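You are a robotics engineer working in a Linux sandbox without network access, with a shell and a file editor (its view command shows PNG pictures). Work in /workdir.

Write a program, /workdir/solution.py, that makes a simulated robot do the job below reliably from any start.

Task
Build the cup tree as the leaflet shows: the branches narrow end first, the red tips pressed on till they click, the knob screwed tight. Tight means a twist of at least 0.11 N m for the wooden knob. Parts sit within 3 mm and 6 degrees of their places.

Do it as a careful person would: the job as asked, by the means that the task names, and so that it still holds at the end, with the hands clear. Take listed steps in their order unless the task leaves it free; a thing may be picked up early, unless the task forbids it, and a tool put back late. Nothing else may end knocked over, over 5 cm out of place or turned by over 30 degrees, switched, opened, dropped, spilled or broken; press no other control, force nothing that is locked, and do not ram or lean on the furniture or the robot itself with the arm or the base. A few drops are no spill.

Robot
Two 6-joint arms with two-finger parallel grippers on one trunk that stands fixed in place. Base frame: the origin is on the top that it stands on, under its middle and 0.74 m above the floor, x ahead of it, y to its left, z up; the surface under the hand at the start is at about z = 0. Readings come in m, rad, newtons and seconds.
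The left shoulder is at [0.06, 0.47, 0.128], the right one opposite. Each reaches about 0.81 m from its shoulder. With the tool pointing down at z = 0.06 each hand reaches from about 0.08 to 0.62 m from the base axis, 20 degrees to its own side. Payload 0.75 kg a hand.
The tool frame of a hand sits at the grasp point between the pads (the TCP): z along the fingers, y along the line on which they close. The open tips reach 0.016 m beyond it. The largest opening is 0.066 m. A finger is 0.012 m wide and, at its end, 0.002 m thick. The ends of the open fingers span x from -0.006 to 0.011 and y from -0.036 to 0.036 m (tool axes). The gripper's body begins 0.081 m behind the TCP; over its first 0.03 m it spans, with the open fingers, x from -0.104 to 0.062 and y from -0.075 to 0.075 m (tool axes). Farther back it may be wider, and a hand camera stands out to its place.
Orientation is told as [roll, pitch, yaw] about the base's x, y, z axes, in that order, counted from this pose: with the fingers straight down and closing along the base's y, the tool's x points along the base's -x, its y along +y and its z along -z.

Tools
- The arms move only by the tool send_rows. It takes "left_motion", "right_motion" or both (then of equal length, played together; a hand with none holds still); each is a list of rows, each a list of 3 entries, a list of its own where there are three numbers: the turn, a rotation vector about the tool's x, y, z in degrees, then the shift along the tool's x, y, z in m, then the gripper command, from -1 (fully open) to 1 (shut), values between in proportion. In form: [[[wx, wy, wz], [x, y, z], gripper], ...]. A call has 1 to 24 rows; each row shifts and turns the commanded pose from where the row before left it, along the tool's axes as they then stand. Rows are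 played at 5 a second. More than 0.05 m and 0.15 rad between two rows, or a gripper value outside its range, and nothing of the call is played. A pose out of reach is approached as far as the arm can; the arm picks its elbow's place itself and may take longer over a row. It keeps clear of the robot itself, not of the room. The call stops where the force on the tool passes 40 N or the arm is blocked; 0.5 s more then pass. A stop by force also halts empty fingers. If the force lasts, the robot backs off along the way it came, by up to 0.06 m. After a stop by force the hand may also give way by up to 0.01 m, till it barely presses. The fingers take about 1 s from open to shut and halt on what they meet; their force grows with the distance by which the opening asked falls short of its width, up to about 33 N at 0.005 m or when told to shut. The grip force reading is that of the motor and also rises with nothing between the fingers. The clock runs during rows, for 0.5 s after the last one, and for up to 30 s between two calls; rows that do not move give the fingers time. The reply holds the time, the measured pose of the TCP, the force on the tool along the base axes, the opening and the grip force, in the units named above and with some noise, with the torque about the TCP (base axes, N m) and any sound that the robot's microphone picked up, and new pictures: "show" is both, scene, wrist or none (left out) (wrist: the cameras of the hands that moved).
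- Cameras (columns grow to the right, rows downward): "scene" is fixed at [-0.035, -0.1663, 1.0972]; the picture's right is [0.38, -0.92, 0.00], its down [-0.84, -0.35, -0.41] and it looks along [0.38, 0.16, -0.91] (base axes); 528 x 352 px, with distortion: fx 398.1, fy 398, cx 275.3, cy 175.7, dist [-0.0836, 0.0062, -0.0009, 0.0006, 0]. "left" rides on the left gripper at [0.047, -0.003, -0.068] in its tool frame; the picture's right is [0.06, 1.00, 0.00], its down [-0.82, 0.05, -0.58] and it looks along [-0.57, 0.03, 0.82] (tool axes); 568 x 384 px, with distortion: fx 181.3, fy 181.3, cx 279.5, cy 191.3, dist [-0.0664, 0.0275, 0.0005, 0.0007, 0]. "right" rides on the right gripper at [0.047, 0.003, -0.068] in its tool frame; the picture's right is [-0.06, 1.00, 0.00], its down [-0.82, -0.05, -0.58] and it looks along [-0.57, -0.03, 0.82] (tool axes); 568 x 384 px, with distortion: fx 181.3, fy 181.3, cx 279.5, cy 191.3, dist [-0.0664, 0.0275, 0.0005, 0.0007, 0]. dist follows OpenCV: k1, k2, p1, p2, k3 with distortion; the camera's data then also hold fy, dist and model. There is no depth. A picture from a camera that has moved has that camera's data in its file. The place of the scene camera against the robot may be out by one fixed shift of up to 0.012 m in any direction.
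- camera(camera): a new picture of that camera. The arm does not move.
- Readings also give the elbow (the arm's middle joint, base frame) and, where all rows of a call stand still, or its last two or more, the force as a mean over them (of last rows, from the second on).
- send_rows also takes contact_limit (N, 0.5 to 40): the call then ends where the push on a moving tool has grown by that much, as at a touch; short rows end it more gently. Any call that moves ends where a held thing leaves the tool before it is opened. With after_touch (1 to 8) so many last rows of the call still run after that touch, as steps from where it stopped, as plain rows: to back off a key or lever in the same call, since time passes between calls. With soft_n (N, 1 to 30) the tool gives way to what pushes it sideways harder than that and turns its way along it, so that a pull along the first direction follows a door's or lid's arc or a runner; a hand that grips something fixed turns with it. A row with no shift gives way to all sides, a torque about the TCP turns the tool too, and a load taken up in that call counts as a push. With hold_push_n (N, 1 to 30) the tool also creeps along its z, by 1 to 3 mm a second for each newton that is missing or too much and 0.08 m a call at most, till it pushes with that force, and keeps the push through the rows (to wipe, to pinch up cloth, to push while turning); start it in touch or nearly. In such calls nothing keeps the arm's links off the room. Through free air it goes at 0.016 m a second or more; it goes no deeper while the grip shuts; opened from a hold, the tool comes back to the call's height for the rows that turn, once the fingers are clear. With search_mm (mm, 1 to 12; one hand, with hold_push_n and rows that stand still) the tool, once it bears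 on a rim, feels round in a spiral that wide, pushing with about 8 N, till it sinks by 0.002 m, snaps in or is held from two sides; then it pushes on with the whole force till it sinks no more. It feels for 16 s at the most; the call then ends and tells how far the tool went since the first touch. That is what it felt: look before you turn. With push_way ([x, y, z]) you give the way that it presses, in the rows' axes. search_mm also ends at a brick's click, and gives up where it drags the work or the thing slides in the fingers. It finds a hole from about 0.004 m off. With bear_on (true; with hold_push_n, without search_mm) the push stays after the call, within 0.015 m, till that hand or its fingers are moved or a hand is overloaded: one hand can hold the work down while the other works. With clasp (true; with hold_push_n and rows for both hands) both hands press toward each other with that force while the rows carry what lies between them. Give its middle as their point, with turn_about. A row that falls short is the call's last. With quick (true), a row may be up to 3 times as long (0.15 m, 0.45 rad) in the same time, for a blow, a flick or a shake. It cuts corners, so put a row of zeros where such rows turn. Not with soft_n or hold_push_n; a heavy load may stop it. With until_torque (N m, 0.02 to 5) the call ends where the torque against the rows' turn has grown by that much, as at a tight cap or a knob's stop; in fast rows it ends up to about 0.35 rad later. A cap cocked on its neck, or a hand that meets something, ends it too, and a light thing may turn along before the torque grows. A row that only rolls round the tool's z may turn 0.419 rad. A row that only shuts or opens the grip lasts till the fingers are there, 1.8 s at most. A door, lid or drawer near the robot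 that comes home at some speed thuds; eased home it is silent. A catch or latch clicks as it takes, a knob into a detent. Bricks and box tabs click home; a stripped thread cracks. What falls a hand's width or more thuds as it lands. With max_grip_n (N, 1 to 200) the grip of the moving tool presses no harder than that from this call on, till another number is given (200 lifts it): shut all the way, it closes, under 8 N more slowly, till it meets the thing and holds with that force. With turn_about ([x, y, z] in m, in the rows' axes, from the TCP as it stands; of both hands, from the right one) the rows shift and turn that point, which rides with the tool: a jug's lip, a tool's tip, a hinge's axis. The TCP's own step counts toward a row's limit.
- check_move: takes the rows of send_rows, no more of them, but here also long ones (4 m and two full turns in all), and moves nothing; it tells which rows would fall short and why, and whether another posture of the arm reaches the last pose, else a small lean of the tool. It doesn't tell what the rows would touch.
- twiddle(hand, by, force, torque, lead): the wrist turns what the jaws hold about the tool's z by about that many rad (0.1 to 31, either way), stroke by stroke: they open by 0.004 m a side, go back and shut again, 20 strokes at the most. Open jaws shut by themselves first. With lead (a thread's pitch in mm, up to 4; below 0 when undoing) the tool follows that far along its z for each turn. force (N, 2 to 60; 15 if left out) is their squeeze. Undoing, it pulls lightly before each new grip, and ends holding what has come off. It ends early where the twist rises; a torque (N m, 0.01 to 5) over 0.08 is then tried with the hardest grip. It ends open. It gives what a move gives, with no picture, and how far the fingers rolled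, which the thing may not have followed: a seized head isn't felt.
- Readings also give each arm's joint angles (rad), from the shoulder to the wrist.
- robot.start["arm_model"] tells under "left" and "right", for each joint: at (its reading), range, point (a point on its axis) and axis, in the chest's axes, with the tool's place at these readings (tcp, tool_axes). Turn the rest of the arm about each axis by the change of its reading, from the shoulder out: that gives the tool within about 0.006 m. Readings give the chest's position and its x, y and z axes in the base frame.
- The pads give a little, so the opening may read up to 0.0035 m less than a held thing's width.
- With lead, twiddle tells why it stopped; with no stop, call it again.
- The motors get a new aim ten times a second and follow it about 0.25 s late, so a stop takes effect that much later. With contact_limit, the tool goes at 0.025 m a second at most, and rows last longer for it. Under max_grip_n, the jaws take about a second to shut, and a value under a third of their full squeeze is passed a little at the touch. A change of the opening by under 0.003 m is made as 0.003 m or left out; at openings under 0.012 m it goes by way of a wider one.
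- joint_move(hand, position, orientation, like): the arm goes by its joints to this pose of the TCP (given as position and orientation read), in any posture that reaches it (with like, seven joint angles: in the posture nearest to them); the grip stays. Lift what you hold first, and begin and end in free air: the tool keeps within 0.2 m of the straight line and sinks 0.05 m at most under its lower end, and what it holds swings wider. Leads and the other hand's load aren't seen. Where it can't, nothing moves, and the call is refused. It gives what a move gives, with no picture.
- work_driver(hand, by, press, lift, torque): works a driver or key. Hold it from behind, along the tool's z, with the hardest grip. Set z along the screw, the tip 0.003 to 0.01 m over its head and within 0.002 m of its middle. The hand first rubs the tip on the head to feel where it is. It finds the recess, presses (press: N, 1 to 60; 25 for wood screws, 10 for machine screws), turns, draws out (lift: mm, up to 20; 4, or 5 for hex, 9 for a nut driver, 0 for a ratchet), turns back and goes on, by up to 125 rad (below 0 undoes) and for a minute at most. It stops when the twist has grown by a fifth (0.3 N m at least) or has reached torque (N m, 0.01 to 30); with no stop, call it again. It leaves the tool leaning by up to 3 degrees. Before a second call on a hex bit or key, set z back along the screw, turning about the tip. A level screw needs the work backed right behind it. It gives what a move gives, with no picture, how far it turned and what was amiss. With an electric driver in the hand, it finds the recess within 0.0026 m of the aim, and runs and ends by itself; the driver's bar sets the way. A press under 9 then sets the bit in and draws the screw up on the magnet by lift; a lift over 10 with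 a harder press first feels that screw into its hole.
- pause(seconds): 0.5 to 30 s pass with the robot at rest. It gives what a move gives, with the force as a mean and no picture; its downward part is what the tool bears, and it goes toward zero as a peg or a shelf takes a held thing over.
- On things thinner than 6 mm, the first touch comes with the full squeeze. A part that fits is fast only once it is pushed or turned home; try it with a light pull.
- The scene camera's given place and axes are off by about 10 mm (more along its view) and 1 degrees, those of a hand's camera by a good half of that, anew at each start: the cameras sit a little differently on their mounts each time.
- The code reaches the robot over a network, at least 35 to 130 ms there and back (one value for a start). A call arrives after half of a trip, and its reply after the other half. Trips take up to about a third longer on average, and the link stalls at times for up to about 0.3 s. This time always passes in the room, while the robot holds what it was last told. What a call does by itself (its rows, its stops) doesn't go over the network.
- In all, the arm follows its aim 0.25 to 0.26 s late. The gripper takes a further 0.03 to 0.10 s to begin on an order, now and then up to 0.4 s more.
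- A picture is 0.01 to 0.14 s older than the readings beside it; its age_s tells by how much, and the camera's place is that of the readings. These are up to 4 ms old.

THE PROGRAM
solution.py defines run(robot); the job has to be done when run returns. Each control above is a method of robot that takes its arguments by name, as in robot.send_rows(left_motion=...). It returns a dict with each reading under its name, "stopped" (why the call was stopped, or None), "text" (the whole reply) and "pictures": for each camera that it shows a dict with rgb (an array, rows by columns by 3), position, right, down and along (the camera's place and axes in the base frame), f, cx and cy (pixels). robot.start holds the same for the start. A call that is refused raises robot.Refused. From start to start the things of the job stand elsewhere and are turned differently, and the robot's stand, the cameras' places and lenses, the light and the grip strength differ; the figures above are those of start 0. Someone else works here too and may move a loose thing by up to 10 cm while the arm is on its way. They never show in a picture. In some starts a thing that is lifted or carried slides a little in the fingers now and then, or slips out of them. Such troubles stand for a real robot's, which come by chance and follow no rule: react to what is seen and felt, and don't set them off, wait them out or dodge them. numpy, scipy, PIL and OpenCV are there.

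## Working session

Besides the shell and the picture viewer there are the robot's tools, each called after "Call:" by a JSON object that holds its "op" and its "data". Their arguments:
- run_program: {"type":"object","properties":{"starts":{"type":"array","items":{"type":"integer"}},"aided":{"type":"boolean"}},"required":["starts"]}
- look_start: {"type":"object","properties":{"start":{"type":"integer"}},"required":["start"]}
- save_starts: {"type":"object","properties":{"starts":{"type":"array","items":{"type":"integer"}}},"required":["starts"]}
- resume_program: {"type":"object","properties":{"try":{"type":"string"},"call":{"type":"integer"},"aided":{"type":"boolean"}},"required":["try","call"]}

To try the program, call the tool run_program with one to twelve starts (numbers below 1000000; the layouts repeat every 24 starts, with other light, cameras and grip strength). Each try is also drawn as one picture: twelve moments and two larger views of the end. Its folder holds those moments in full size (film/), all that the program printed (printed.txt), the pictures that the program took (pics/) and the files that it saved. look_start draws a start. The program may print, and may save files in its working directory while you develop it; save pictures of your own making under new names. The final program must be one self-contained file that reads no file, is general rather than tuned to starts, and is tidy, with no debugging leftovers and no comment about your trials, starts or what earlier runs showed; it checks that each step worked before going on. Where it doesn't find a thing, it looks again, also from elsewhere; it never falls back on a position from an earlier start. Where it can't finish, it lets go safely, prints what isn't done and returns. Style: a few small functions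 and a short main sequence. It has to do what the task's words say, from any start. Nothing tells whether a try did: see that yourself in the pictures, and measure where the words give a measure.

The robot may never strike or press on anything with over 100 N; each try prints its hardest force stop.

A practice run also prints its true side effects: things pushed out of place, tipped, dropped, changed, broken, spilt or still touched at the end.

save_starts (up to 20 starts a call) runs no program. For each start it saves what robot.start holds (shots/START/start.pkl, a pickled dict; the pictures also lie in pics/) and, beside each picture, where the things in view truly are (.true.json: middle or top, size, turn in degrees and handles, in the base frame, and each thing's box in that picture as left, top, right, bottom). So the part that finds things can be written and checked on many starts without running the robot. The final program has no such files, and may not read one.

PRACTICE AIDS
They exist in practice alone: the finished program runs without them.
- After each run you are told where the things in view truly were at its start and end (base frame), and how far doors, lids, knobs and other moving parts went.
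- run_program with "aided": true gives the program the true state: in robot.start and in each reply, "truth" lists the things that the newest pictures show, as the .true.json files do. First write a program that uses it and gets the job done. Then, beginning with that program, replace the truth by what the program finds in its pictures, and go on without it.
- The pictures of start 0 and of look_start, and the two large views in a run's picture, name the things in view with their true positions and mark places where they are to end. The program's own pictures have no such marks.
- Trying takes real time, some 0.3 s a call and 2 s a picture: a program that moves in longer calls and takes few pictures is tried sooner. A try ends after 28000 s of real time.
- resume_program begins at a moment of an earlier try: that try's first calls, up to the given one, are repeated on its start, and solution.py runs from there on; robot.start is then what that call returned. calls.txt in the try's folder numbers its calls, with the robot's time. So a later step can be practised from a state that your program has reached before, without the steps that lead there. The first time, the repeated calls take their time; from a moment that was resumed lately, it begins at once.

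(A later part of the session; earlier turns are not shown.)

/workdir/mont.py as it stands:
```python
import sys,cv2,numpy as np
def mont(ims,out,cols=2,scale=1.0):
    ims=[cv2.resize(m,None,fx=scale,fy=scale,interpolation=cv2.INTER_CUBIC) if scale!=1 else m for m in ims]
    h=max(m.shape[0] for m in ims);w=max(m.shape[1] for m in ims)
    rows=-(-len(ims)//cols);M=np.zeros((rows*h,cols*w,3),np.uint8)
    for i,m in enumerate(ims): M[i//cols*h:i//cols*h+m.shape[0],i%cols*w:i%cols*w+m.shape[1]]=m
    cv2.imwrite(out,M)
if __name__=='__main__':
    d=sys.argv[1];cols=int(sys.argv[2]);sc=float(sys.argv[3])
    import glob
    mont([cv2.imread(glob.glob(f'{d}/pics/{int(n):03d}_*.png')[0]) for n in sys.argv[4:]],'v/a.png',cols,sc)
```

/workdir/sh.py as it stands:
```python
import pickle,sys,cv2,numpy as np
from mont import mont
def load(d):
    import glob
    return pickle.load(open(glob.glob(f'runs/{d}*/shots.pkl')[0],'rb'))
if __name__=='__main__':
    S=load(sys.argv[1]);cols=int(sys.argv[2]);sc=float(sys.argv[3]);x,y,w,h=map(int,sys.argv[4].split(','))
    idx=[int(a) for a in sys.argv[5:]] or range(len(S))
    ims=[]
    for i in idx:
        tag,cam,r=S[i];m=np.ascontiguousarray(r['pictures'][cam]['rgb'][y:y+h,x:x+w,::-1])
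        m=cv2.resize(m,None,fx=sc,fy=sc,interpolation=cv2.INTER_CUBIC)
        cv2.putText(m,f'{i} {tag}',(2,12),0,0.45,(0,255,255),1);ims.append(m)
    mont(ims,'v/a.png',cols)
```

```bash
cd /workdir && cat src/b_vision.py src/c_parts.py
```

```text
# ------------------------------------------------- pictures and edge fitting

class View:
    """A hand's picture, with the hand's state and its camera's pose; `blind` marks pixels to leave out."""

    def __init__(self, picture, hand):
        self.rgb = cv2.GaussianBlur(picture["rgb"].astype(np.float32), (0, 0), 0.5)
        self.q, self.opening, self.tool, self.pose = hand.q, hand.opening, hand.pose, hand.pose @ hand.camera
        self.focus = np.array([picture["f"], picture.get("fy", picture["f"])])
        self.centre = np.array([picture["cx"], picture["cy"]])
        self.lens = np.array(picture.get("dist", np.zeros(5)), float)
        self.blind = np.zeros(self.rgb.shape[:2], np.uint8)

    def moved_to(self, pose):
        """The same picture with another camera pose."""
        other = copy.copy(self)
        other.pose = pose
        return other

    def _pixel(self, xy):
        k1, k2, p1, p2, k3 = self.lens[:5]
        x, y = xy[..., 0], xy[..., 1]
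        r2 = np.minimum(x * x + y * y, 6.0)
        scale = 1 + r2 * (k1 + r2 * (k2 + r2 * k3))
        bent = np.stack([x * scale + 2 * p1 * x * y + p2 * (r2 + 2 * x * x),
                         y * scale + 2 * p2 * x * y + p1 * (r2 + 2 * y * y)], -1)
        return bent * self.focus + self.centre

    def project(self, points):
        c = (np.asarray(points) - self.pose.p) @ self.pose.R
        return self._pixel(c[..., :2] / np.maximum(c[..., 2:], 1e-3))

    def ray(self, uv):
        xy = (np.asarray(uv, float) - self.centre) / self.focus
        for _ in range(20):
            xy = xy + 0.7 * (uv - self._pixel(xy)) / self.focus
        return unit(np.concatenate([xy, np.ones_like(xy[..., :1])], -1) @ self.pose.R.T)

    def at_height(self, uv, z):
        ray = self.ray(uv)
        return self.pose.p + ray * (z - self.pose.p[2]) / np.minimum(ray[..., 2:], -1e-3)

    def shows(self, uv):
        rows, columns = self.blind.shape
        u, v = np.round(np.clip(uv, -9, 9999)).astype(int).T
        inside = (u > 1) & (v > 1) & (u < columns - 2) & (v < rows - 2)
        return (inside & (self.blind[v * inside, u * inside] == 0)).T


def sample(image, uv):
    uv = uv.astype(np.float32)
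    return cv2.remap(image, uv[..., 0], uv[..., 1], cv2.INTER_LINEAR, borderMode=cv2.BORDER_REPLICATE)


def beyond(excess):
    """Signed distance from a solid, given how far a point lies outside each pair of its faces."""
    return np.sqrt((np.maximum(excess, 0) ** 2).sum(-1)) + np.minimum(excess.max(-1), 0)


class Block:
    """A box with its middle at `pose`."""

    def __init__(self, pose, size):
        self.pose, self.size = pose, np.array(size, float)

    def distance(self, points):
        return beyond(abs((points - self.pose.p) @ self.pose.R) - self.size / 2)


class Rod:
    """A solid cylinder from `start` to `end`. Its sides and the listed rings
    (place along it from 0 to 1, radius, shade) show as edges. A shade of +1 says
    that the outside is the brighter, 0 that it may be either."""

    def __init__(self, start, end, radius, shade=0, rings=(), step=0.003):
        self.start, self.end = np.array(start, float), np.array(end, float)
        self.radius, self.shade, self.rings, self.step = radius, shade, rings, step
        self.length, self.axis = norm(self.end - self.start), unit(self.end - self.start)

    def placed(self, pose):
        return Rod(pose @ self.start, pose @ self.end, self.radius, self.shade, self.rings, self.step)

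    def distance(self, points):
        w = points - (self.start + self.end) / 2
        along = w @ self.axis
        across = np.sqrt(np.maximum((w * w).sum(-1) - along ** 2, 0))
        return beyond(np.stack([abs(along) - self.length / 2, across - self.radius], -1))

    def edges(self, eye):
        """Rows of point, tangent, outward direction and shade, as seen from `eye`."""
        away = eye - self.start - self.axis * ((eye - self.start) @ self.axis)
        u = unit(away + 1e-9 * np.cross(self.axis, [0.6, 0.7, 0.2]))
        v = np.cross(self.axis, u)
        c = min(self.radius / max(norm(away), 1e-9), 1.0)
        n = int(self.length / self.step) if c < 1 else 0
        along = self.start + np.outer((np.arange(n) + 0.5) / max(n, 1), self.end - self.start)
        rows = [np.c_[along + self.radius * out, np.tile(np.r_[self.axis, out, self.shade], (n, 1))]
                for out in (c * u + s * np.sqrt(1 - c * c) * v for s in (1, -1))]
        for place, radius, shade in self.rings:
            n = int(np.clip(2800 * radius, 16, 90))
            t = np.arange(n)[:, None] * 2 * np.pi / n
            out = np.cos(t) * u + np.sin(t) * v
            middle = self.start + place * (self.end - self.start)
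            rows.append(np.c_[middle + radius * out, np.cross(self.axis, out), out, np.full(n, shade)])
        return np.vstack(rows)

    def hides(self, points, eye, swell=-0.0003):
        w, d = points - self.start, eye - points
        wa, da = w @ self.axis, d @ self.axis + 1e-12
        wp, dp = w - np.outer(wa, self.axis), d - np.outer(da, self.axis)
        a, b = (dp * dp).sum(1) + 1e-12, (wp * dp).sum(1)
        disc = b * b - a * ((wp * wp).sum(1) - (self.radius + swell) ** 2)
        root = np.sqrt(np.maximum(disc, 0))
        t0, t1 = (-swell - wa) / da, (self.length + swell - wa) / da
        enter = np.maximum(np.maximum((-b - root) / a, np.minimum(t0, t1)), 0)
        leave = np.minimum(np.minimum((-b + root) / a, np.maximum(t0, t1)), 1)
        return (disc > 0) & (leave > enter)


class Line:
    """A straight edge that hides nothing."""

    def __init__(self, start, end, outward, count, shade=1):
        t = np.linspace(0.08, 0.95, count)[:, None]
        self.rows = np.c_[start + t * (end - start), np.tile(np.r_[unit(end - start), outward, shade], (count, 1))]

    def edges(self, eye):
        return self.rows

    def hides(self, points, eye):
        return np.zeros(len(points), bool)


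def outline(view, shape, pose, blockers=()):
    """The shape's visible edge points: place, pixel, outward normal in the picture, shade."""
    eye = pose.inv @ view.pose.p
    rows = np.vstack([part.edges(eye) for part in shape])
    rows = rows[~np.any([part.hides(rows[:, :3], eye) for part in shape], 0)]
    points = pose @ rows[:, :3]
    uv = view.project(points)
    keep = view.shows(uv)
    for rod in blockers:
        keep &= ~rod.hides(points, view.pose.p, swell=0.0015)
    rows, points, uv = rows[keep], points[keep], uv[keep]
    normal = unit(view.project(points + 1e-4 * rows[:, 3:6] @ pose.R.T) - uv)[:, ::-1] * [1, -1]
    outward = view.project(points + 1e-4 * rows[:, 6:9] @ pose.R.T) - uv
    normal *= np.where((outward * normal).sum(1) < 0, -1, 1)[:, None]
    return points, uv, normal, rows[:, 9]


def contrast(view, uv, normal, shade, reach):
    """Edge strength (0 to 1) at half-pixel steps across each edge point."""
    across = np.arange(-reach - 1, reach + 1.01, 0.5)[None, :, None] * normal[:, None]
    tangent = normal[:, ::-1] * [-1, 1]
    line = sum(sample(view.rgb, (uv + s * tangent)[:, None] + across) for s in (-1, 0, 1)) / 3
    step = line[:, 4:] - line[:, :-4]
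    level = cv2.blur(line.mean(2), (13, 1))[:, 2:-2] + 12
    strength = np.linalg.norm(step, axis=2) / level
    strength *= np.where(shade[:, None] * step.mean(2) < 0, 0.3, 1)
    return strength / (strength + 0.25)


def freedom(shifts=(), turns=()):
    """The motions a fit may use, each given as one standard deviation."""
    return np.array([np.r_[s, 0, 0, 0] for s in shifts] + [np.r_[0, 0, 0, t] for t in turns]).T


class Fit:
    """Moves a guessed pose until the edges of a shape lie on edges of pictures.
    `sights` lists (view, shape, blockers); `free` comes from freedom()."""

    def __init__(self, sights, guess, pivot, free, search=(12, 5)):
        self.sights, self.guess, self.pivot, self.free = sights, guess, np.array(pivot, float), free
        self.x = np.zeros(free.shape[1])
        self.match, self.count = 0.0, 0
        for reach in search:
            self._search(reach, reach / search[0])
        for blur in (1.8, 1.3, 1.0, 0.8, 0.7):
            self._refine(blur)
        self.pose = self._pose(self.x)

    def _pose(self, x):
        twist = self.free @ x
        return self.guess.turned(turn(twist[3:]), self.pivot) + twist[:3]

    def _measure(self, reach):
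        pose = self._pose(self.x)
        pivot = self.pivot + (self.free @ self.x)[:3]
        slopes, strengths = [np.zeros((0, len(self.x)))], [np.zeros((0, 4 * reach + 1))]
        for view, shape, blockers in self.sights:
            points, uv, normal, shade = outline(view, shape, pose, blockers)
            if len(points):
                moves = [t[:3] + np.cross(t[3:], points - pivot) for t in self.free.T]
                flows = [(view.project(points + 0.01 * move) - uv) * 100 for move in moves]
                slopes.append(np.stack([(flow * normal).sum(1) for flow in flows], 1))
                strengths.append(contrast(view, uv, normal, shade, reach))
        return np.vstack(slopes), np.vstack(strengths)

    def _search(self, reach, width):
        slope, strength = self._measure(reach)
        if len(slope) < 8:
            return
        strength = cv2.GaussianBlur(strength, (0, 0), sigmaX=reach / 5, sigmaY=0.01)
        strength[:, [0, -1]] = strength.mean(1, keepdims=True)
        tries = np.vstack([0 * self.x, RNG.normal(size=(500 * len(self.x), len(self.x))) * 1.2 * width])
        for _ in range(5):
            at = np.clip(np.round(2 * (tries @ slope.T + reach)).astype(int), 0, 4 * reach)
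            score = 2 * strength[np.arange(len(slope)), at].sum(1) - 0.5 * ((tries + self.x) ** 2).sum(1)
            best = tries[np.argsort(-score)[:30]]
            mix = RNG.normal(size=(600, len(best))) / np.sqrt(len(best))
            tries = np.vstack([best, best[RNG.integers(10, size=600)] + 0.7 * mix @ (best - best.mean(0))])
        self.x = self.x + best[0]

    def _refine(self, blur):
        slope, strength = self._measure(4)
        before, here, after = strength[:, :-2], strength[:, 1:-1], strength[:, 2:]
        peak = (here >= before) & (here > after)
        at = np.arange(-3.5, 3.6, 0.5) + peak * 0.25 * (before - after) / np.minimum(before - 2 * here + after, -1e-9)
        weight = peak * here ** 2 * np.exp(-0.5 * (at / blur) ** 2)
        total = weight.sum(1)
        offset, trust = (weight * at).sum(1) / (total + 1e-9), total / (total + 0.08)
        normal = slope.T @ (slope * trust[:, None]) + np.eye(len(self.x))
        self.x = self.x + np.linalg.solve(normal, slope.T @ (trust * offset) - self.x)
        self.spread = self.free @ np.linalg.inv(normal) @ self.free.T
        self.count, self.match = len(trust), trust.sum() / max(len(trust), 1)


# ----------------------------------------------------------------- the parts

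BASE_RADIUS, POST_TOP, STUD_TOP = 0.065, 0.2, 0.211
SLANT = np.radians(44.5)
STAND_MIDDLE = 0.1 * Z


def socket(k):
    """The mouth of socket k in the stand's frame: z points out of it, x up towards the post."""
    R = about(2, k * np.pi / 2) @ about(1, SLANT) @ about(2, np.pi)
    return Pose(0.0315 * heading(k * np.pi / 2) + (0.1559 if k % 2 else 0.1008) * Z, R)


SOCKETS = [socket(k) for k in range(4)]
ROUND_STAND = [Rod(0 * Z, 0.0065 * Z, BASE_RADIUS, rings=[(0, 0.0653, 1), (1, 0.0657, 0)], step=1),
               Rod(0.0065 * Z, 0.0195 * Z, 0.015, rings=[(1, 0.015, 0)], step=0.006),
               Rod(0.02 * Z, POST_TOP * Z, 0.011, rings=[(1, 0.0107, 0)], step=0.004),
               Rod(POST_TOP * Z, STUD_TOP * Z, 0.0037, rings=[(1, 0.0037, 0)])]
ROUND_STAND += [Rod(z * Z, (z + 0.0292) * Z, 0.013, 1, [(0, 0.013, 0), (1, 0.013, 0)]) for z in (0.0556, 0.1114)]
STAND = ROUND_STAND + [Rod(s.p - 0.04 * s.z, s.p, 0.0083, 1, [(1, 0.0083, 0), (1, 0.0052, 1)], 0.002) for s in SOCKETS]

# A part's frame sits in the end that goes on first, with z towards its other end.
# The pads take it at `grasp`, or at `waist` if it has toppled; `width` is what the fingers then read.
Kind = collections.namedtuple("Kind", "name length radius grasp waist width shape")
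BRANCH = Kind("branch", 0.09, 0.0062, 0.074, 0.078, 0.0114, [
    Rod(0 * Z, 0.022 * Z, 0.0051, rings=[(0, 0.0051, 0)], step=0.002),
    Rod(0.026 * Z, 0.09 * Z, 0.0063, rings=[(1, 0.0061, 0), (1, 0.0053, 1)])])
TIP = Kind("red tip", 0.019, 0.009, 0.0155, 0.009, 0.0168, [
    Rod(0 * Z, 0.017 * Z, 0.0091, rings=[(0, 0.0091, 0), (0, 0.0067, 1), (1, 0.0091, 0)], step=0.0012),
    Rod(0.017 * Z, 0.019 * Z, 0.003, step=1)])
KNOB = Kind("knob", 0.035, 0.017, 0.028, 0.024, 0.0322, [
    Rod(0 * Z, 0.013 * Z, 0.012, rings=[(0, 0.0118, 0), (0, 0.004, 1)], step=0.002),
    Rod(0.018 * Z, 0.031 * Z, 0.0168, rings=[(0, 0.0168, 0), (1, 0.0166, 0)], step=0.002),
    Rod(0.031 * Z, 0.035 * Z, 0.012, step=1)])
LYING, ON_RIMS, UPSIDE_DOWN = np.radians([90, 75, 180])
SOCKET_DEPTH, TIP_DEPTH, DROOP = 0.022, 0.0115, 0.07
BRANCH_END = Pose(BRANCH.length * Z)

# The parts in their places, in the stand's frame. A branch droops by the play it has in its socket.
BRANCH_SEATS = [s @ Pose(-SOCKET_DEPTH / 2 * Z, about(1, -DROOP)) @ Pose(-SOCKET_DEPTH / 2 * Z) for s in SOCKETS]
TIP_SEATS = [seat @ BRANCH_END @ Pose(-TIP_DEPTH * Z) for seat in BRANCH_SEATS]
KNOB_STARTED, KNOB_SEAT = Pose((STUD_TOP - 0.004) * Z), Pose(POST_TOP * Z)

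HOLDER_SIZE = np.array([0.182, 0.048, 0.024])
SLOT_DEPTH = 0.018
SLOT_MOUTH = [Rod(-0.001 * Z, 0 * Z, 0.0057, rings=[(1, 0.0057, 1)], step=1)]
SLOTS = [Pose([x, 0, HOLDER_SIZE[2] - SLOT_DEPTH]) for x in (-0.069, -0.023, 0.023, 0.069)]
LEAFLET = Pose(R=about(1, np.radians(20))) @ Pose([0.02, 0, 0.142])
LEAFLET_SIZE = np.array([0.04, 0.42, 0.284])


def placed(shape, pose):
    return [rod.placed(pose) for rod in shape]


def resting(kind, point, yaw=0.0, tilt=0.0):
    """The pose of a part that rests at this point of the table, tilted like this from standing."""
    pose = Pose(point * [1, 1, 0], about(2, yaw) @ about(1, tilt)) @ Pose(-kind.length / 2 * Z)
    return pose + max(rod.radius * np.sin(tilt) - min(rod.start[2], rod.end[2]) for rod in placed(kind.shape, pose)) * Z


class Part:
    """A branch, tip or knob. Its pose is in the frame of what bears it: the table, a hand or the stand.
    It is `doubtful` if it may have toppled since it was last seen from close by. In a hand, `views` show it
    since it last slid to about `guess`, and it has `balked` if it did not go on as it is held."""

    def __init__(self, kind, pose, doubtful=False):
        self.kind, self.pose, self.doubtful = kind, pose, doubtful
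        self.guess, self.views, self.balked = pose, [], False

    @property
    def standing(self):
        return self.pose.z[2] > 0.7

    @property
    def rods(self):
        return placed(self.kind.shape, self.pose)

    @property
    def middle(self):
        return self.pose @ (self.kind.length / 2 * Z)

    @property
    def spheres(self):
        length, radius = self.kind.length, self.kind.radius
        heights = np.linspace(radius, length - radius, int(length / radius / 1.5))
        return [np.r_[self.pose @ (z * Z), radius] for z in heights]


# Per finger: corners of its tip (camera side first), then a point far back on the edge from each.
FINGER_POINTS = {-1: np.array([[8.9, 0.55, 17.7], [-0.75, -0.05, 16.2], [15.2, 15.6, -15], [-19.9, 5.3, -35]]) / 1000,
                 1: np.array([[9.15, 0.5, 17.35], [-0.55, -0.15, 15.95], [15.95, 13.8, -15], [-18.6, 4.9, -35]]) / 1000}
PAD = np.array([0.0035, 0, 0.006])


def finger_points(side, opening):
    return (FINGER_POINTS[side] + Y * opening / 2) * [1, side, 1]


def finger_shape(opening):
    lines = []
    for side in (-1, 1):
        near, far, near_back, far_back = finger_points(side, opening)
        lines += [Line(near, near_back, X + side * Y, 16), Line(near, far, Z - side * Y, 6),
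                  Line(far, far_back, -X - side * Y, 16)]
    return lines


def blank_fingers(view):
    """Mark the pixels that the fingers cover."""
    rows, columns = view.blind.shape
    for side, border in ((-1, 0), (1, columns)):
        near, far, near_back, far_back = view.project(view.tool @ finger_points(side, view.opening))
        low = far + (far_back - far) * (rows - far[1]) / max(far_back[1] - far[1], 1)
        corners = [near, far, low, (border, rows), (border, near_back[1] - 12), near_back]
        cv2.fillPoly(view.blind, [np.round(corners).astype(np.int32)], 1)
    view.blind = cv2.dilate(view.blind, np.ones((5, 5), np.uint8))


# The robot's own camera pole and the feet of its arms.
ROBOT = [Block(Pose([-0.15, 0, 0.6]), [0.36, 0.07, 1.2]), Rod(0 * Z, 0.06 * Z, 0.05)]
ROBOT += [Rod([0.06, y, 0], [0.06, y, z], radius)
          for y in (-0.47, 0.47) for z, radius in ((0.025, 0.105), (0.16, 0.06))]
```

```bash
cd /workdir && cat src/g_bench.py src/f_plan.py
```

```text
# ----------------------------------------------------------------- the bench

HOME = np.array([0, -0.33, 1.59, 0, 1.9, 0])
ALL_THINGS = Block(Pose([0.5, 0, 0]), [1, 2, 0.54])
LOW_THINGS = Block(Pose([0.5, 0, 0]), [1, 2, 0.06])
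BACK_OF_TABLE = 0.4
STAND_AREA, FALL_AREA = Chart((0.23, 0.1), 0.33, 0.005), Chart((0.3, 0.15), 0.4, 0.003)
SURVEY_POINTS = np.array([[0.44, 0.34, 0], [0.44, 0.1, 0], [0.46, -0.18, 0], [0.17, -0.03, 0], [0.17, 0.22, 0]])


class Bench:
    """The hands, and what is known of the things on the table and of the job's progress."""

    def __init__(self, robot):
        self.hand, self.helper = Hand(robot, "left"), Hand(robot, "right")
        self.stand = self.holder = self.first_steel = None
        self.leaflets, self.loose, self.tried = [], [], []
        self.branches, self.tips, self.knob = {}, {}, None
        self.clicked, self.awkward, self.tight, self.setbacks = set(), set(), False, 0

    @property
    def tree(self):
        """The shape of the stand with what is on it, in the stand's frame."""
        parts = [*self.branches.values(), *self.tips.values(), self.knob]
        return STAND + [rod for part in parts if part for rod in part.rods]

    def tries_at(self, part):
        """How often a hand has already gone to where this loose part seems to be."""
        return sum(norm(part.middle - place) < 0.015 for place in self.tried)

    def missing(self, kind):
        """How many parts of this kind are not accounted for."""
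        parts = [*self.branches.values(), *self.tips.values(), self.knob, self.hand.part, self.helper.part]
        parts += [part for part in self.loose if not self.tries_at(part)]
        return max((1 if kind is KNOB else 4) - sum(part.kind is kind for part in parts if part), 0)

    def surroundings(self, but=None):
        """All obstacles apart from the tree."""
        things = ROBOT + [Block(pose @ LEAFLET, LEAFLET_SIZE) for pose in self.leaflets]
        things += [Block(self.holder + HOLDER_SIZE * Z / 2, HOLDER_SIZE)] if self.holder else []
        return things + [rod for part in self.loose if part is not but for rod in part.rods]

    def obstacles(self, but=None):
        return self.surroundings(but) + placed(self.tree, self.stand)

    def travel(self, hand, posture, obstacles=None):
        carried = hand.part.spheres if hand.part else ()
        space = Space(hand.arm, (obstacles or self.obstacles()) + [LOW_THINGS], hand.opening, carried)
        if not hand.follow(space.route(hand.aim, posture)):
            raise Trouble("the %s arm was stopped on its way" % hand.side)

    def fly(self, hand, posture):
        """Travel above all that may stand on the table, unless the way begins or ends lower."""
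        low = self.stand and open_air(hand).clearance([hand.q, posture]).min() < 0
        self.travel(hand, posture, self.obstacles() if low else ROBOT + [ALL_THINGS])

    def park(self, hand):
        if norm(hand.q - HOME) > 0.1:
            self.fly(hand, HOME)


def open_air(hand):
    return Space(hand.arm, ROBOT + [ALL_THINGS], FULL_OPENING, hand.part.spheres if hand.part else ())


def overview(bench, hand, point, distance):
    """A picture of a point on the table, taken from above all things."""
    postures = vantages(hand, open_air(hand), point, distance)
    if not len(postures):
        return []
    bench.fly(hand, min(postures[:max(8, len(postures) // 2)], key=lambda q: abs(q[5])))
    return [hand.look_past()]


def look_round(bench, hand, point, count, close=False):
    """Pictures of a point from postures that differ as much as they can."""
    space = Space(hand.arm, bench.obstacles() + [LOW_THINGS], FULL_OPENING) if close else open_air(hand)
    for distance in (0.13, 0.16, 0.21, 0.28, 0.34, 0.42)[0 if close else 3:]:
        postures = vantages(hand, space, point, distance)
        if len(postures) > 20:
            break
    chosen, views = [hand.q], []
    for _ in range(min(count, len(postures))):
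        apart = np.linalg.norm((postures[:, None] - chosen) * [1, 1, 1, 1, 1, 0.4], axis=2).min(1)
        chosen.append(postures[np.argmax(apart)])
    chosen = chosen[1:]
    while chosen:
        bench.fly(hand, chosen.pop(np.argmin([norm((q - hand.q) * JOINT_WEIGHT) for q in chosen])))
        views.append(hand.look_past())
    return views


def survey(bench):
    """Look the table over and find all things. The first time, the stand serves to correct the arm."""
    hand = bench.hand
    bench.park(bench.helper)
    views = [view for point in SURVEY_POINTS for view in overview(bench, hand, point, 0.43)]
    rough = spot_stand(views, STAND_AREA) or bench.stand or Pose(SURVEY_POINTS.mean(0))
    views += look_round(bench, hand, rough @ STAND_MIDDLE, 6)
    if hand.calibrated:
        bench.stand = locate_tree(bench, views, np.pi / 2)
        check_tree(bench, views)
    else:
        bench.stand = calibrate(hand, views, spot_stand(views, STAND_AREA) or rough)
    find_things(bench, views)
    if bench.missing(BRANCH) or bench.missing(TIP) or bench.missing(KNOB):
        outward = unit(SURVEY_POINTS - SURVEY_POINTS.mean(0) + RNG.normal(0, 0.1, (5, 3)) * [1, 1, 0])
        views += [view for point in SURVEY_POINTS + 0.1 * outward for view in overview(bench, hand, point, 0.36)]
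        find_things(bench, views)
    if bench.first_steel is None:
        bench.first_steel = cv2.dilate(np.nan_to_num(steeliness(FALL_AREA.colours(views, 0.008))), np.ones((7, 7)))


def call_helper(bench):
    """Correct the right arm by the stand too, so that both arms agree on where things are."""
    helper, arm = bench.helper, bench.helper.arm
    seen = calibrate(helper, look_round(bench, helper, bench.stand @ STAND_MIDDLE, 9), bench.stand)
    twist = wrap(bench.stand.yaw - seen.yaw, np.pi)
    arm.offsets[0] += arm.mirror * twist
    arm.shoulder = arm.shoulder + bench.stand.p - seen.turned(about(2, twist), arm.shoulder).p
    dbg('helper', deg(twist), mm(arm.shoulder))  #D


def slide_fit(views, shape, pose, shift, spin, search):
    """Fit a shape that may slide and spin on the table by about this much."""
    pivot = np.mean([(rod.start + rod.end) / 2 for rod in placed(shape, pose)], 0)
    return Fit([(view, shape, ()) for view in views], pose, pivot, freedom([shift * X, shift * Y], [spin * Z]), search)


def fit_tree(bench, views, rough, doubt):
    """Fit the tree from a rough place, with a yaw within `doubt` of that known."""
    guess = slide_fit(views, ROUND_STAND, Pose(rough.p, bench.stand.R), 0.01, 0, (16, 6)).pose
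    guess = best_yaw(views, bench.tree[len(ROUND_STAND):], guess, np.arange(-doubt, doubt, 0.06))
    return slide_fit(views, bench.tree, guess, 0.003, 0.05, (6,))


def locate_tree(bench, views, doubt):
    """The stand's pose; it is sought where it should be and where the pictures show something like its foot."""
    places = [bench.stand] + [spot_stand(views, chart) for chart in (Chart(bench.stand.p, 0.15, 0.005), STAND_AREA)]
    fit = max((fit_tree(bench, views, place, doubt) for place in places if place), key=lambda fit: fit.match)
    dbg('locate', round(fit.match, 2), mm(fit.pose.p), deg(fit.pose.yaw))  #D
    if fit.match < 0.4:
        raise Trouble("the stand is not to be seen")
    return fit.pose


def fit_in_socket(sights, k):
    """Fit the branch in socket k, which has some play there, to (view, blockers) in the stand's frame."""
    seat = BRANCH_SEATS[k]
    free = freedom([*0.0004 * np.eye(3), 0.002 * seat.z], [0.04 * seat.R[:, 0], 0.015 * seat.R[:, 1]])
    sights = [(view, BRANCH.shape[1:], STAND + blockers) for view, blockers in sights]
    return Fit(sights, seat, seat @ (SOCKET_DEPTH / 2 * Z), free)


def shows_colour(views, likeness, point):
    """Whether most of the pictures have a colour at this point."""
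    pixels = [(view, view.project(point[None, None])) for view in views]
    scores = [likeness(sample(tint(view), uv)).item() for view, uv in pixels if view.shows(uv[0])[0]]
    dbg('colour', np.round(np.sort(scores), 1))  #D
    return len(scores) > 0 and np.median(scores) > 0.4


def check_tree(bench, views):
    """Bring what is known of the tree up to date with the pictures."""
    local = [(view.moved_to(bench.stand.inv @ view.pose), []) for view in views]
    fits = [fit_in_socket(local, k) for k in range(4)]
    tips = [Part(TIP, fit.pose @ BRANCH_END @ Pose(-TIP_DEPTH * Z)) for fit in fits]
    dbg('tree', [round(float(fit.match), 2) for fit in fits])  #D
    red = [shows_colour(views, redness, bench.stand @ tip.middle) for tip in tips]
    bench.tips = {k: tip for k, tip in enumerate(tips) if red[k] or k in bench.clicked and fits[k].match > 0.42}
    bench.branches = {k: Part(BRANCH, fit.pose) for k, fit in enumerate(fits)
                      if k in bench.tips or fit.match > (0.42 if k in bench.branches else 0.52)}
    bench.clicked &= set(bench.tips)
    on_top = shows_colour(views, woodiness, bench.stand @ ((STUD_TOP + 0.012) * Z))
    bench.knob = (bench.knob or Part(KNOB, KNOB_STARTED)) if on_top else None
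    bench.tight &= on_top


def on_table(views, kind, pose):
    """Fit a part's place on the table."""
    return slide_fit(views, kind.shape, pose, 0.004, 0.05, (5,))


def in_the_open(bench, poses):
    """Those of the poses that lie neither behind the robot nor behind a leaflet, whose drawings look like parts."""
    def hidden(point):
        behind = [leaflet.inv @ point for leaflet in bench.leaflets]
        return point[0] < -0.03 or any(x > 0 and abs(y) < 0.21 + 0.5 * x for x, y, _ in behind)

    return [pose for pose in poses if not hidden(pose.p)]


def add_branches(bench, views, poses, doubtful):
    """Add those of the missing branches that the pictures show at about these poses."""
    fits = sorted((on_table(views, BRANCH, pose) for pose in poses), key=lambda fit: -fit.match)
    dbg('bars' if doubtful else 'branches', [round(float(f.match), 2) for f in fits])  #D
    bench.loose += [Part(BRANCH, fit.pose, doubtful) for fit in fits[:bench.missing(BRANCH)] if fit.match > 0.4]


def find_things(bench, views):
    """Find the leaflets, the holder and the loose parts. A part that has moved since the last time is doubtful."""
    again = bench.first_steel is not None
    known = [part.pose.p for part in bench.loose if part.standing and not part.doubtful and not bench.tries_at(part)]
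    bench.leaflets = [pose for pose in spot_leaflets(views, TABLE) if pose.p[0] > BACK_OF_TABLE]
    bench.holder, bench.loose = (in_the_open(bench, spot_holders(views, TABLE)) or [bench.holder])[0], []
    if bench.holder:
        row = [rod for slot in SLOTS for rod in placed(BRANCH.shape, slot)]
        holder = slide_fit(views, row, bench.holder, 0.002, 0.02, (4,)).pose
        add_branches(bench, views, [holder @ slot for slot in SLOTS], False)
    for kind, spot in ((TIP, spot_tips), (KNOB, spot_knobs)):
        for rough in in_the_open(bench, spot(views, TABLE))[:bench.missing(kind)]:
            pose = on_table(views, kind, rough).pose
            bench.loose.append(Part(kind, pose, again and all(norm(pose.p - place) > 0.007 for place in known)))
    if again and bench.missing(BRANCH):
        bars = in_the_open(bench, spot_bars(views, FALL_AREA, bench.first_steel))
        add_branches(bench, views, [resting(BRANCH, pose.p, pose.yaw, LYING) for pose in bars], True)
    dbg('found', [(p.kind.name[:3], *np.round(p.pose.p[:2], 3).tolist()) for p in bench.loose], [np.round(p.p[:2], 2).tolist() for p in bench.leaflets])  #D


# ------------------------------------------------------------- finding a way

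# Spheres (x, y, z, radius) that cover the gripper's body with a little to spare, and those of one finger.
BODY_SPHERES = np.array(
    [(x, y, -0.103, 0.029) for x in (-0.035, 0, 0.036) for y in (-0.053, -0.018, 0.018, 0.053)]
    + [(x, y, z, 0.032) for x in (-0.08, -0.055) for y in (-0.02, 0, 0.02) for z in (-0.106, -0.135, -0.16)]
    + [(0.045, 0, -0.085, 0.025), (0, 0, -0.145, 0.058), (0, 0, -0.2, 0.052)])
FINGER_SPHERES = np.array([(0.0015, 0.002, 0.013, 0.004), (0.0065, 0.002, 0.013, 0.004), (0.003, 0.004, 0.005, 0.007),
                           (0.002, 0.005, -0.005, 0.01), (0, 0.007, -0.018, 0.014), (-0.002, 0.01, -0.037, 0.02),
                           (-0.002, 0.012, -0.06, 0.026)])
JOINT_WEIGHT = np.array([0.45, 0.45, 0.35, 0.16, 0.2, 0.1])
ROOM = 0.022


class Space:
    """The room that one arm has among obstacles, with this opening and what the hand holds."""

    def __init__(self, arm, obstacles, opening, carried=()):
        self.arm, self.obstacles = arm, obstacles
        fingers = [(FINGER_SPHERES + [0, opening / 2, 0, 0]) * [1, side, 1, 1] for side in (-1, 1)]
        self.spheres = np.vstack([BODY_SPHERES, *fingers, *carried])

    def clearance(self, postures):
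        """The least distance to the table or an obstacle for each posture."""
        elbow, wrist, p, R = self.arm.links(np.atleast_2d(postures))
        links = [elbow + (wrist - elbow) * t for t in np.arange(0, 0.95, 0.1)]
        centres = np.concatenate([p[:, None] + self.spheres[:, :3] @ R.transpose(0, 2, 1), np.stack(links, 1)], 1)
        radii = np.r_[self.spheres[:, 3], [0.053] * len(links)]
        gaps = [centres[..., 2]] + [thing.distance(centres) for thing in self.obstacles]
        return (np.min(gaps, 0) - radii).min(1)

    def room(self, poses):
        """Postures for a run of poses and the least clearance on it; -1 where the arm is not at ease."""
        postures = self.arm.through(poses)
        return postures, self.clearance(postures).min() if self.arm.ease(postures) > 0.04 else -1

    def route(self, start, goal):
        """The corners of a short clear way between two postures."""
        ends = np.array([start, goal])
        slack = np.minimum(self.clearance(ends) - 0.002, ROOM)

        def clear(a, b, room):
            line = np.linspace(a, b, 2 + int(norm((b - a) * JOINT_WEIGHT) / 0.01))
            from_ends = np.linalg.norm((line[:, None] - ends) * JOINT_WEIGHT, axis=2)
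            needed = np.minimum((slack + 0.15 * from_ends).min(1), room)
            return self.arm.ease(line) > min(self.arm.ease(ends), 0.03) - 0.02 and (self.clearance(line) > needed).all()

        if clear(start, goal, ROOM):
            return [goal]
        for room, spread in itertools.product((ROOM, 0.75 * ROOM, 0.6 * ROOM), (0.25, 0.5, 0.8)):
            nodes = np.vstack([ends, self._waypoints(ends, spread)])
            length = np.linalg.norm((nodes[:, None] - nodes) * JOINT_WEIGHT, axis=2) + 0.02
            checked = set()
            for _ in range(150):
                way, before = [1], dijkstra(length, indices=0, return_predecessors=True)[1]
                while way[0] > 0:
                    way.insert(0, before[way[0]])
                if way[0] < 0:
                    break
                for i, j in zip(way, way[1:]):
                    if (i, j) not in checked and not clear(nodes[i], nodes[j], room):
                        length[i, j] = length[j, i] = 0
                        break
                    checked.add((i, j))
                else:
                    return list(nodes[way[1:]])
        raise Trouble("no clear way for the arm")

    def _waypoints(self, ends, spread):
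        backed = [self.arm.joints(pose + far * unit(way)) for pose in map(self.arm.tool, ends)
                  for way in (Z, -pose.z, *RNG.normal(0.5 * Z, 1, (3, 3))) for far in (0.03, 0.07, 0.13)]
        raised = [np.r_[end[0], end[1] - up, end[2] - bend, end[3:]]
                  for end in ends for up in (0.2, 0.45) for bend in (0, 0.3)]
        between = ends[0] + RNG.random((80, 1)) * (ends[1] - ends[0]) + spread * RNG.normal(size=(80, 6))
        nodes = np.array([q for q in raised + backed + list(between) if self.arm.ease(q) > 0.03] + [ends[0]])
        return nodes[self.clearance(nodes) > ROOM / 2][:65]


def viewpoint(hand, target, distance, side, tilt, roll=0.0):
    """A tool pose whose camera has the target in the part of its picture that the fingers leave free."""
    R = about(2, side) @ about(1, tilt + np.pi) @ about(2, roll - np.pi / 2)
    return Pose(target - distance * R[:, 2], R @ about(0, -0.4)) @ hand.camera.inv


def vantages(hand, space, target, distance, most_tilt=0.9):
    """Postures with a view of the target from about this distance, those from right above first."""
    tries = RNG.uniform([0.9 * distance, -np.pi, 0, -0.3], [1.25 * distance, np.pi, most_tilt, 0.3], (1500, 4))
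    postures = [hand.arm.joints(viewpoint(hand, target, *t)) for t in tries[np.argsort(tries[:, 2])]]
    postures = np.array([q for q in postures if hand.arm.ease(q) > 0.1]).reshape(-1, 6)
    return postures[space.clearance(postures) > ROOM] if len(postures) else postures


Way = collections.namedtuple("Way", "merit spin tool postures roomy")


def best_way(space, target, hold, offsets, spins, liking=lambda tool, q: 0):
    """The best spin about the target's axis with which a tool that holds a part like this can bring it to
    each of these offsets from the target; None if there is none."""
    ways = []
    for spin in spins:
        tool = target.spun(spin) @ hold.inv
        postures, room = space.room([tool + offset for offset in offsets])
        if room > 0:
            ease = space.arm.ease(postures)
            merit = 100 * min(room, 0.012) + 4 * min(ease, 0.3) + liking(tool, postures[-1])
            ways.append(Way(merit, spin, tool, postures, room > 0.005 and ease > 0.15))
    return max(ways, key=lambda way: way.merit, default=None)
```

```bash
cd /workdir && ls runs | tail -8 && grep -n "slot\|Trouble\|DROPPED\|bring" runs/055_start224/dbg.txt | head -40 && cat shn.py && cat src/dev.py
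```

```text
054_start222
054_start223
055_start224
055_start232
055_start235
055_start238
055_start240
055_start246
38:[77] DROPPED branch [184.  61. 163.]
39:[79] Trouble: the branch slipped out of the fingers
105:[201] bring left -120.0
123:[248] bring left 90.0
132:[267] slot 0.0 0 [0. 0. 0.]
133:[267] Trouble: the holder is not where it was
145:[296] slot 0.0 0 [0. 0. 0.]
146:[296] Trouble: the holder is not where it was
158:[322] slot 0.0 0 [0. 0. 0.]
159:[322] Trouble: the holder is not where it was
171:[352] slot 0.0 0 [0. 0. 0.]
172:[352] Trouble: the holder is not where it was
184:[380] slot 0.0 0 [0. 0. 0.]
185:[380] Trouble: the holder is not where it was
197:[407] slot 0.0 0 [0. 0. 0.]
198:[407] Trouble: the holder is not where it was
210:[438] slot 0.0 0 [0. 0. 0.]
211:[438] Trouble: the holder is not where it was
223:[466] slot 0.0 0 [0. 0. 0.]
224:[466] Trouble: the holder is not where it was
236:[493] slot 0.0 0 [0. 0. 0.]
237:[493] Trouble: the holder is not where it was
249:[520] slot 0.0 0 [0. 0. 0.]
250:[520] Trouble: the holder is not where it was
262:[547] slot 0.0 0 [0. 0. 0.]
263:[547] Trouble: the holder is not where it was
275:[572] slot 0.0 0 [0. 0. 0.]
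276:[572] Trouble: the holder is not where it was
288:[599] slot 0.0 0 [0. 0. 0.]
289:[599] Trouble: the holder is not where it was
301:[625] slot 0.0 0 [0. 0. 0.]
302:[625] Trouble: the holder is not where it was
314:[652] slot 0.0 0 [0. 0. 0.]
315:[652] Trouble: the holder is not where it was
317:[658] slot 0.0 0 [0. 0. 0.]
318:[658] Trouble: the holder is not where it was
# shn.py RUN cols scale x,y,w,h call...   pictures by call number
import sys,cv2,numpy as np
from sh import load
from mont import mont
S={int(s[0].split('#')[1]):s for s in load(sys.argv[1])};cols=int(sys.argv[2]);sc=float(sys.argv[3]);x,y,w,h=map(int,sys.argv[4].split(','));ims=[]
for n in map(int,sys.argv[5:]):
    tag,cam,r=S[n];m=cv2.resize(np.ascontiguousarray(r['pictures'][cam]['rgb'][y:y+h,x:x+w,::-1]),None,fx=sc,fy=sc,interpolation=cv2.INTER_CUBIC)
    cv2.putText(m,tag,(2,12),0,0.45,(0,255,255),1);ims.append(m)
mont(ims,'v/a.png',cols)


# ---- dev only
import pickle
np.set_printoptions(suppress=True, linewidth=200)
SH=[]
def mm(v,k=1): return np.round(1000*np.asarray(v),k)
def deg(v): return np.round(np.degrees(v),1)
def truth(r,name): return [t for t in r.get('truth',[]) if name in t['name']]
def notes(r): return [l for l in r['text'].split('\n') if not any(l.startswith(a) for a in('time','left_','right_','chest','left joints','right joints','stops so far'))]
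class Spy:
    def __init__(s,robot): s.r=robot; s.start=robot.start; s.Refused=robot.Refused; s.last=robot.start; s.n=0; s.tag=''; s.truth=robot.start.get('truth',[]); s.moves=[]; SPY[0]=s
    def __getattr__(s,name):
        def call(**k):
            r=getattr(s.r,name)(**k); s.n+=1
            if name=='camera':
                s.truth=r.get('truth',[]); SH.append((f'{s.tag}#{s.n}',k['camera'],{**{a:b for a,b in s.last.items() if a!='pictures'},**r}))
            elif name!='check_move':
                s.last=r; t=notes(r)
                if t: dbg('   NOTE',name,[x[:230] for x in t])
            return r
        return call
def save(extra=None):
    pickle.dump(SH,open('shots.pkl','wb')); pickle.dump(extra,open('log.pkl','wb'))
def frame(z,xhint):
    z=unit(z); y=unit(np.cross(z,xhint)); return np.c_[np.cross(y,z),y,z]
def sph(az,tilt): az,tilt=np.radians([az,tilt]); return np.array([np.sin(tilt)*np.cos(az),np.sin(tilt)*np.sin(az),np.cos(tilt)])
def viewpose(target,az,tilt,dist,row=150):
    v=-sph(az,tilt); R=frame(v,sph(az,tilt+90))@about(1,np.arctan2(0.57,0.82)+np.arctan((row-191)/181.))
    return Pose(np.asarray(target)-v*dist-R@[0.047,0,-0.068],R)
def jump(h,goal): return h.play(h.arc(h.arm.joints(h.aim),h.arm.joints(goal)))
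def draw(view,shape,pose,blockers=(),box=(190,0,190,260),sc=3,img=None):
    x,y,w,h=box
    if img is None:
        img=cv2.resize(view.rgb[y:y+h,x:x+w,::-1],None,fx=sc,fy=sc,interpolation=cv2.INTER_CUBIC); img=(255*(np.clip(img,0,255)/255.)**0.7).astype(np.uint8)
    for q in (outline(view,shape,pose,blockers)[1]-[x,y]+.5)*sc-.5: cv2.circle(img,tuple(int(round(a)) for a in q),1,(0,0,255),-1)
    return img
MOVES=[]
def _hook():
    old=Hand.play
    def play(h,postures,**k):
        ok=old(h,postures,**k); MOVES.append((h.side,h.reply['time'],h.aim.copy(),h.q.copy(),np.r_[h.force,h.reply[h.side+'_wrist_torque']],ok,dict(k))); return ok
    Hand.play=play
_hook()
def save(extra=None):
    pickle.dump(SH,open('shots.pkl','wb')); pickle.dump(extra,open('log.pkl','wb')); pickle.dump(MOVES,open('moves.pkl','wb'))
def resumed(robot):
    robot=Spy(robot); r=robot.pause(seconds=.5); robot.start={**r,'pictures':{s:robot.camera(camera=s)['pictures'][s] for s in('left','right')}}; return robot

SPY=[None]
LOG=open('dbg.txt','a')
def dbg(*a):
    s=SPY[0]
    if s: print(f'[{s.n}]',*a,file=LOG,flush=True)
    else: print(*a)
SEEN=[]
def _hook2():
    global see_stand
    old=see_stand
    def see_stand(bench,*a,**k):
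        h=bench.hand; before=bench.stand
        try: return old(bench,*a,**k)
        finally: SEEN.append(dict(i=len(SH)-1,camera=(h.camera.p,h.camera.R),offsets=h.arm.offsets.copy(),bias=(h.arm.bias.p,h.arm.bias.R),part=h.part and (h.part.kind.name,h.part.pose.p,h.part.pose.R),stand=(before.p,before.R),branches={k:(b.pose.p,b.pose.R) for k,b in bench.branches.items()}))
_hook2()
def save(extra=None):
    for n,v in dict(shots=SH,log=extra,moves=MOVES,seen=SEEN).items(): pickle.dump(v,open(n+'.pkl','wb'))
def dump_things(things): return [('B',t.pose.p,t.pose.R,t.size) if isinstance(t,Block) else ('R',t.start,t.end,t.radius) for t in things]
def load_things(L): return [Block(Pose(t[1],t[2]),t[3]) if t[0]=='B' else Rod(*t[1:]) for t in L]
def _hook3():
    old=Space.route
    def route(s,a,b):
        try: return old(s,a,b)
        except Trouble:
            pickle.dump((s.arm.mirror,s.arm.offsets,s.arm.bias.p,s.arm.bias.R,s.spheres,dump_things(s.obstacles),a,b),open('route.pkl','wb')); raise
    Space.route=route
_hook3()
```

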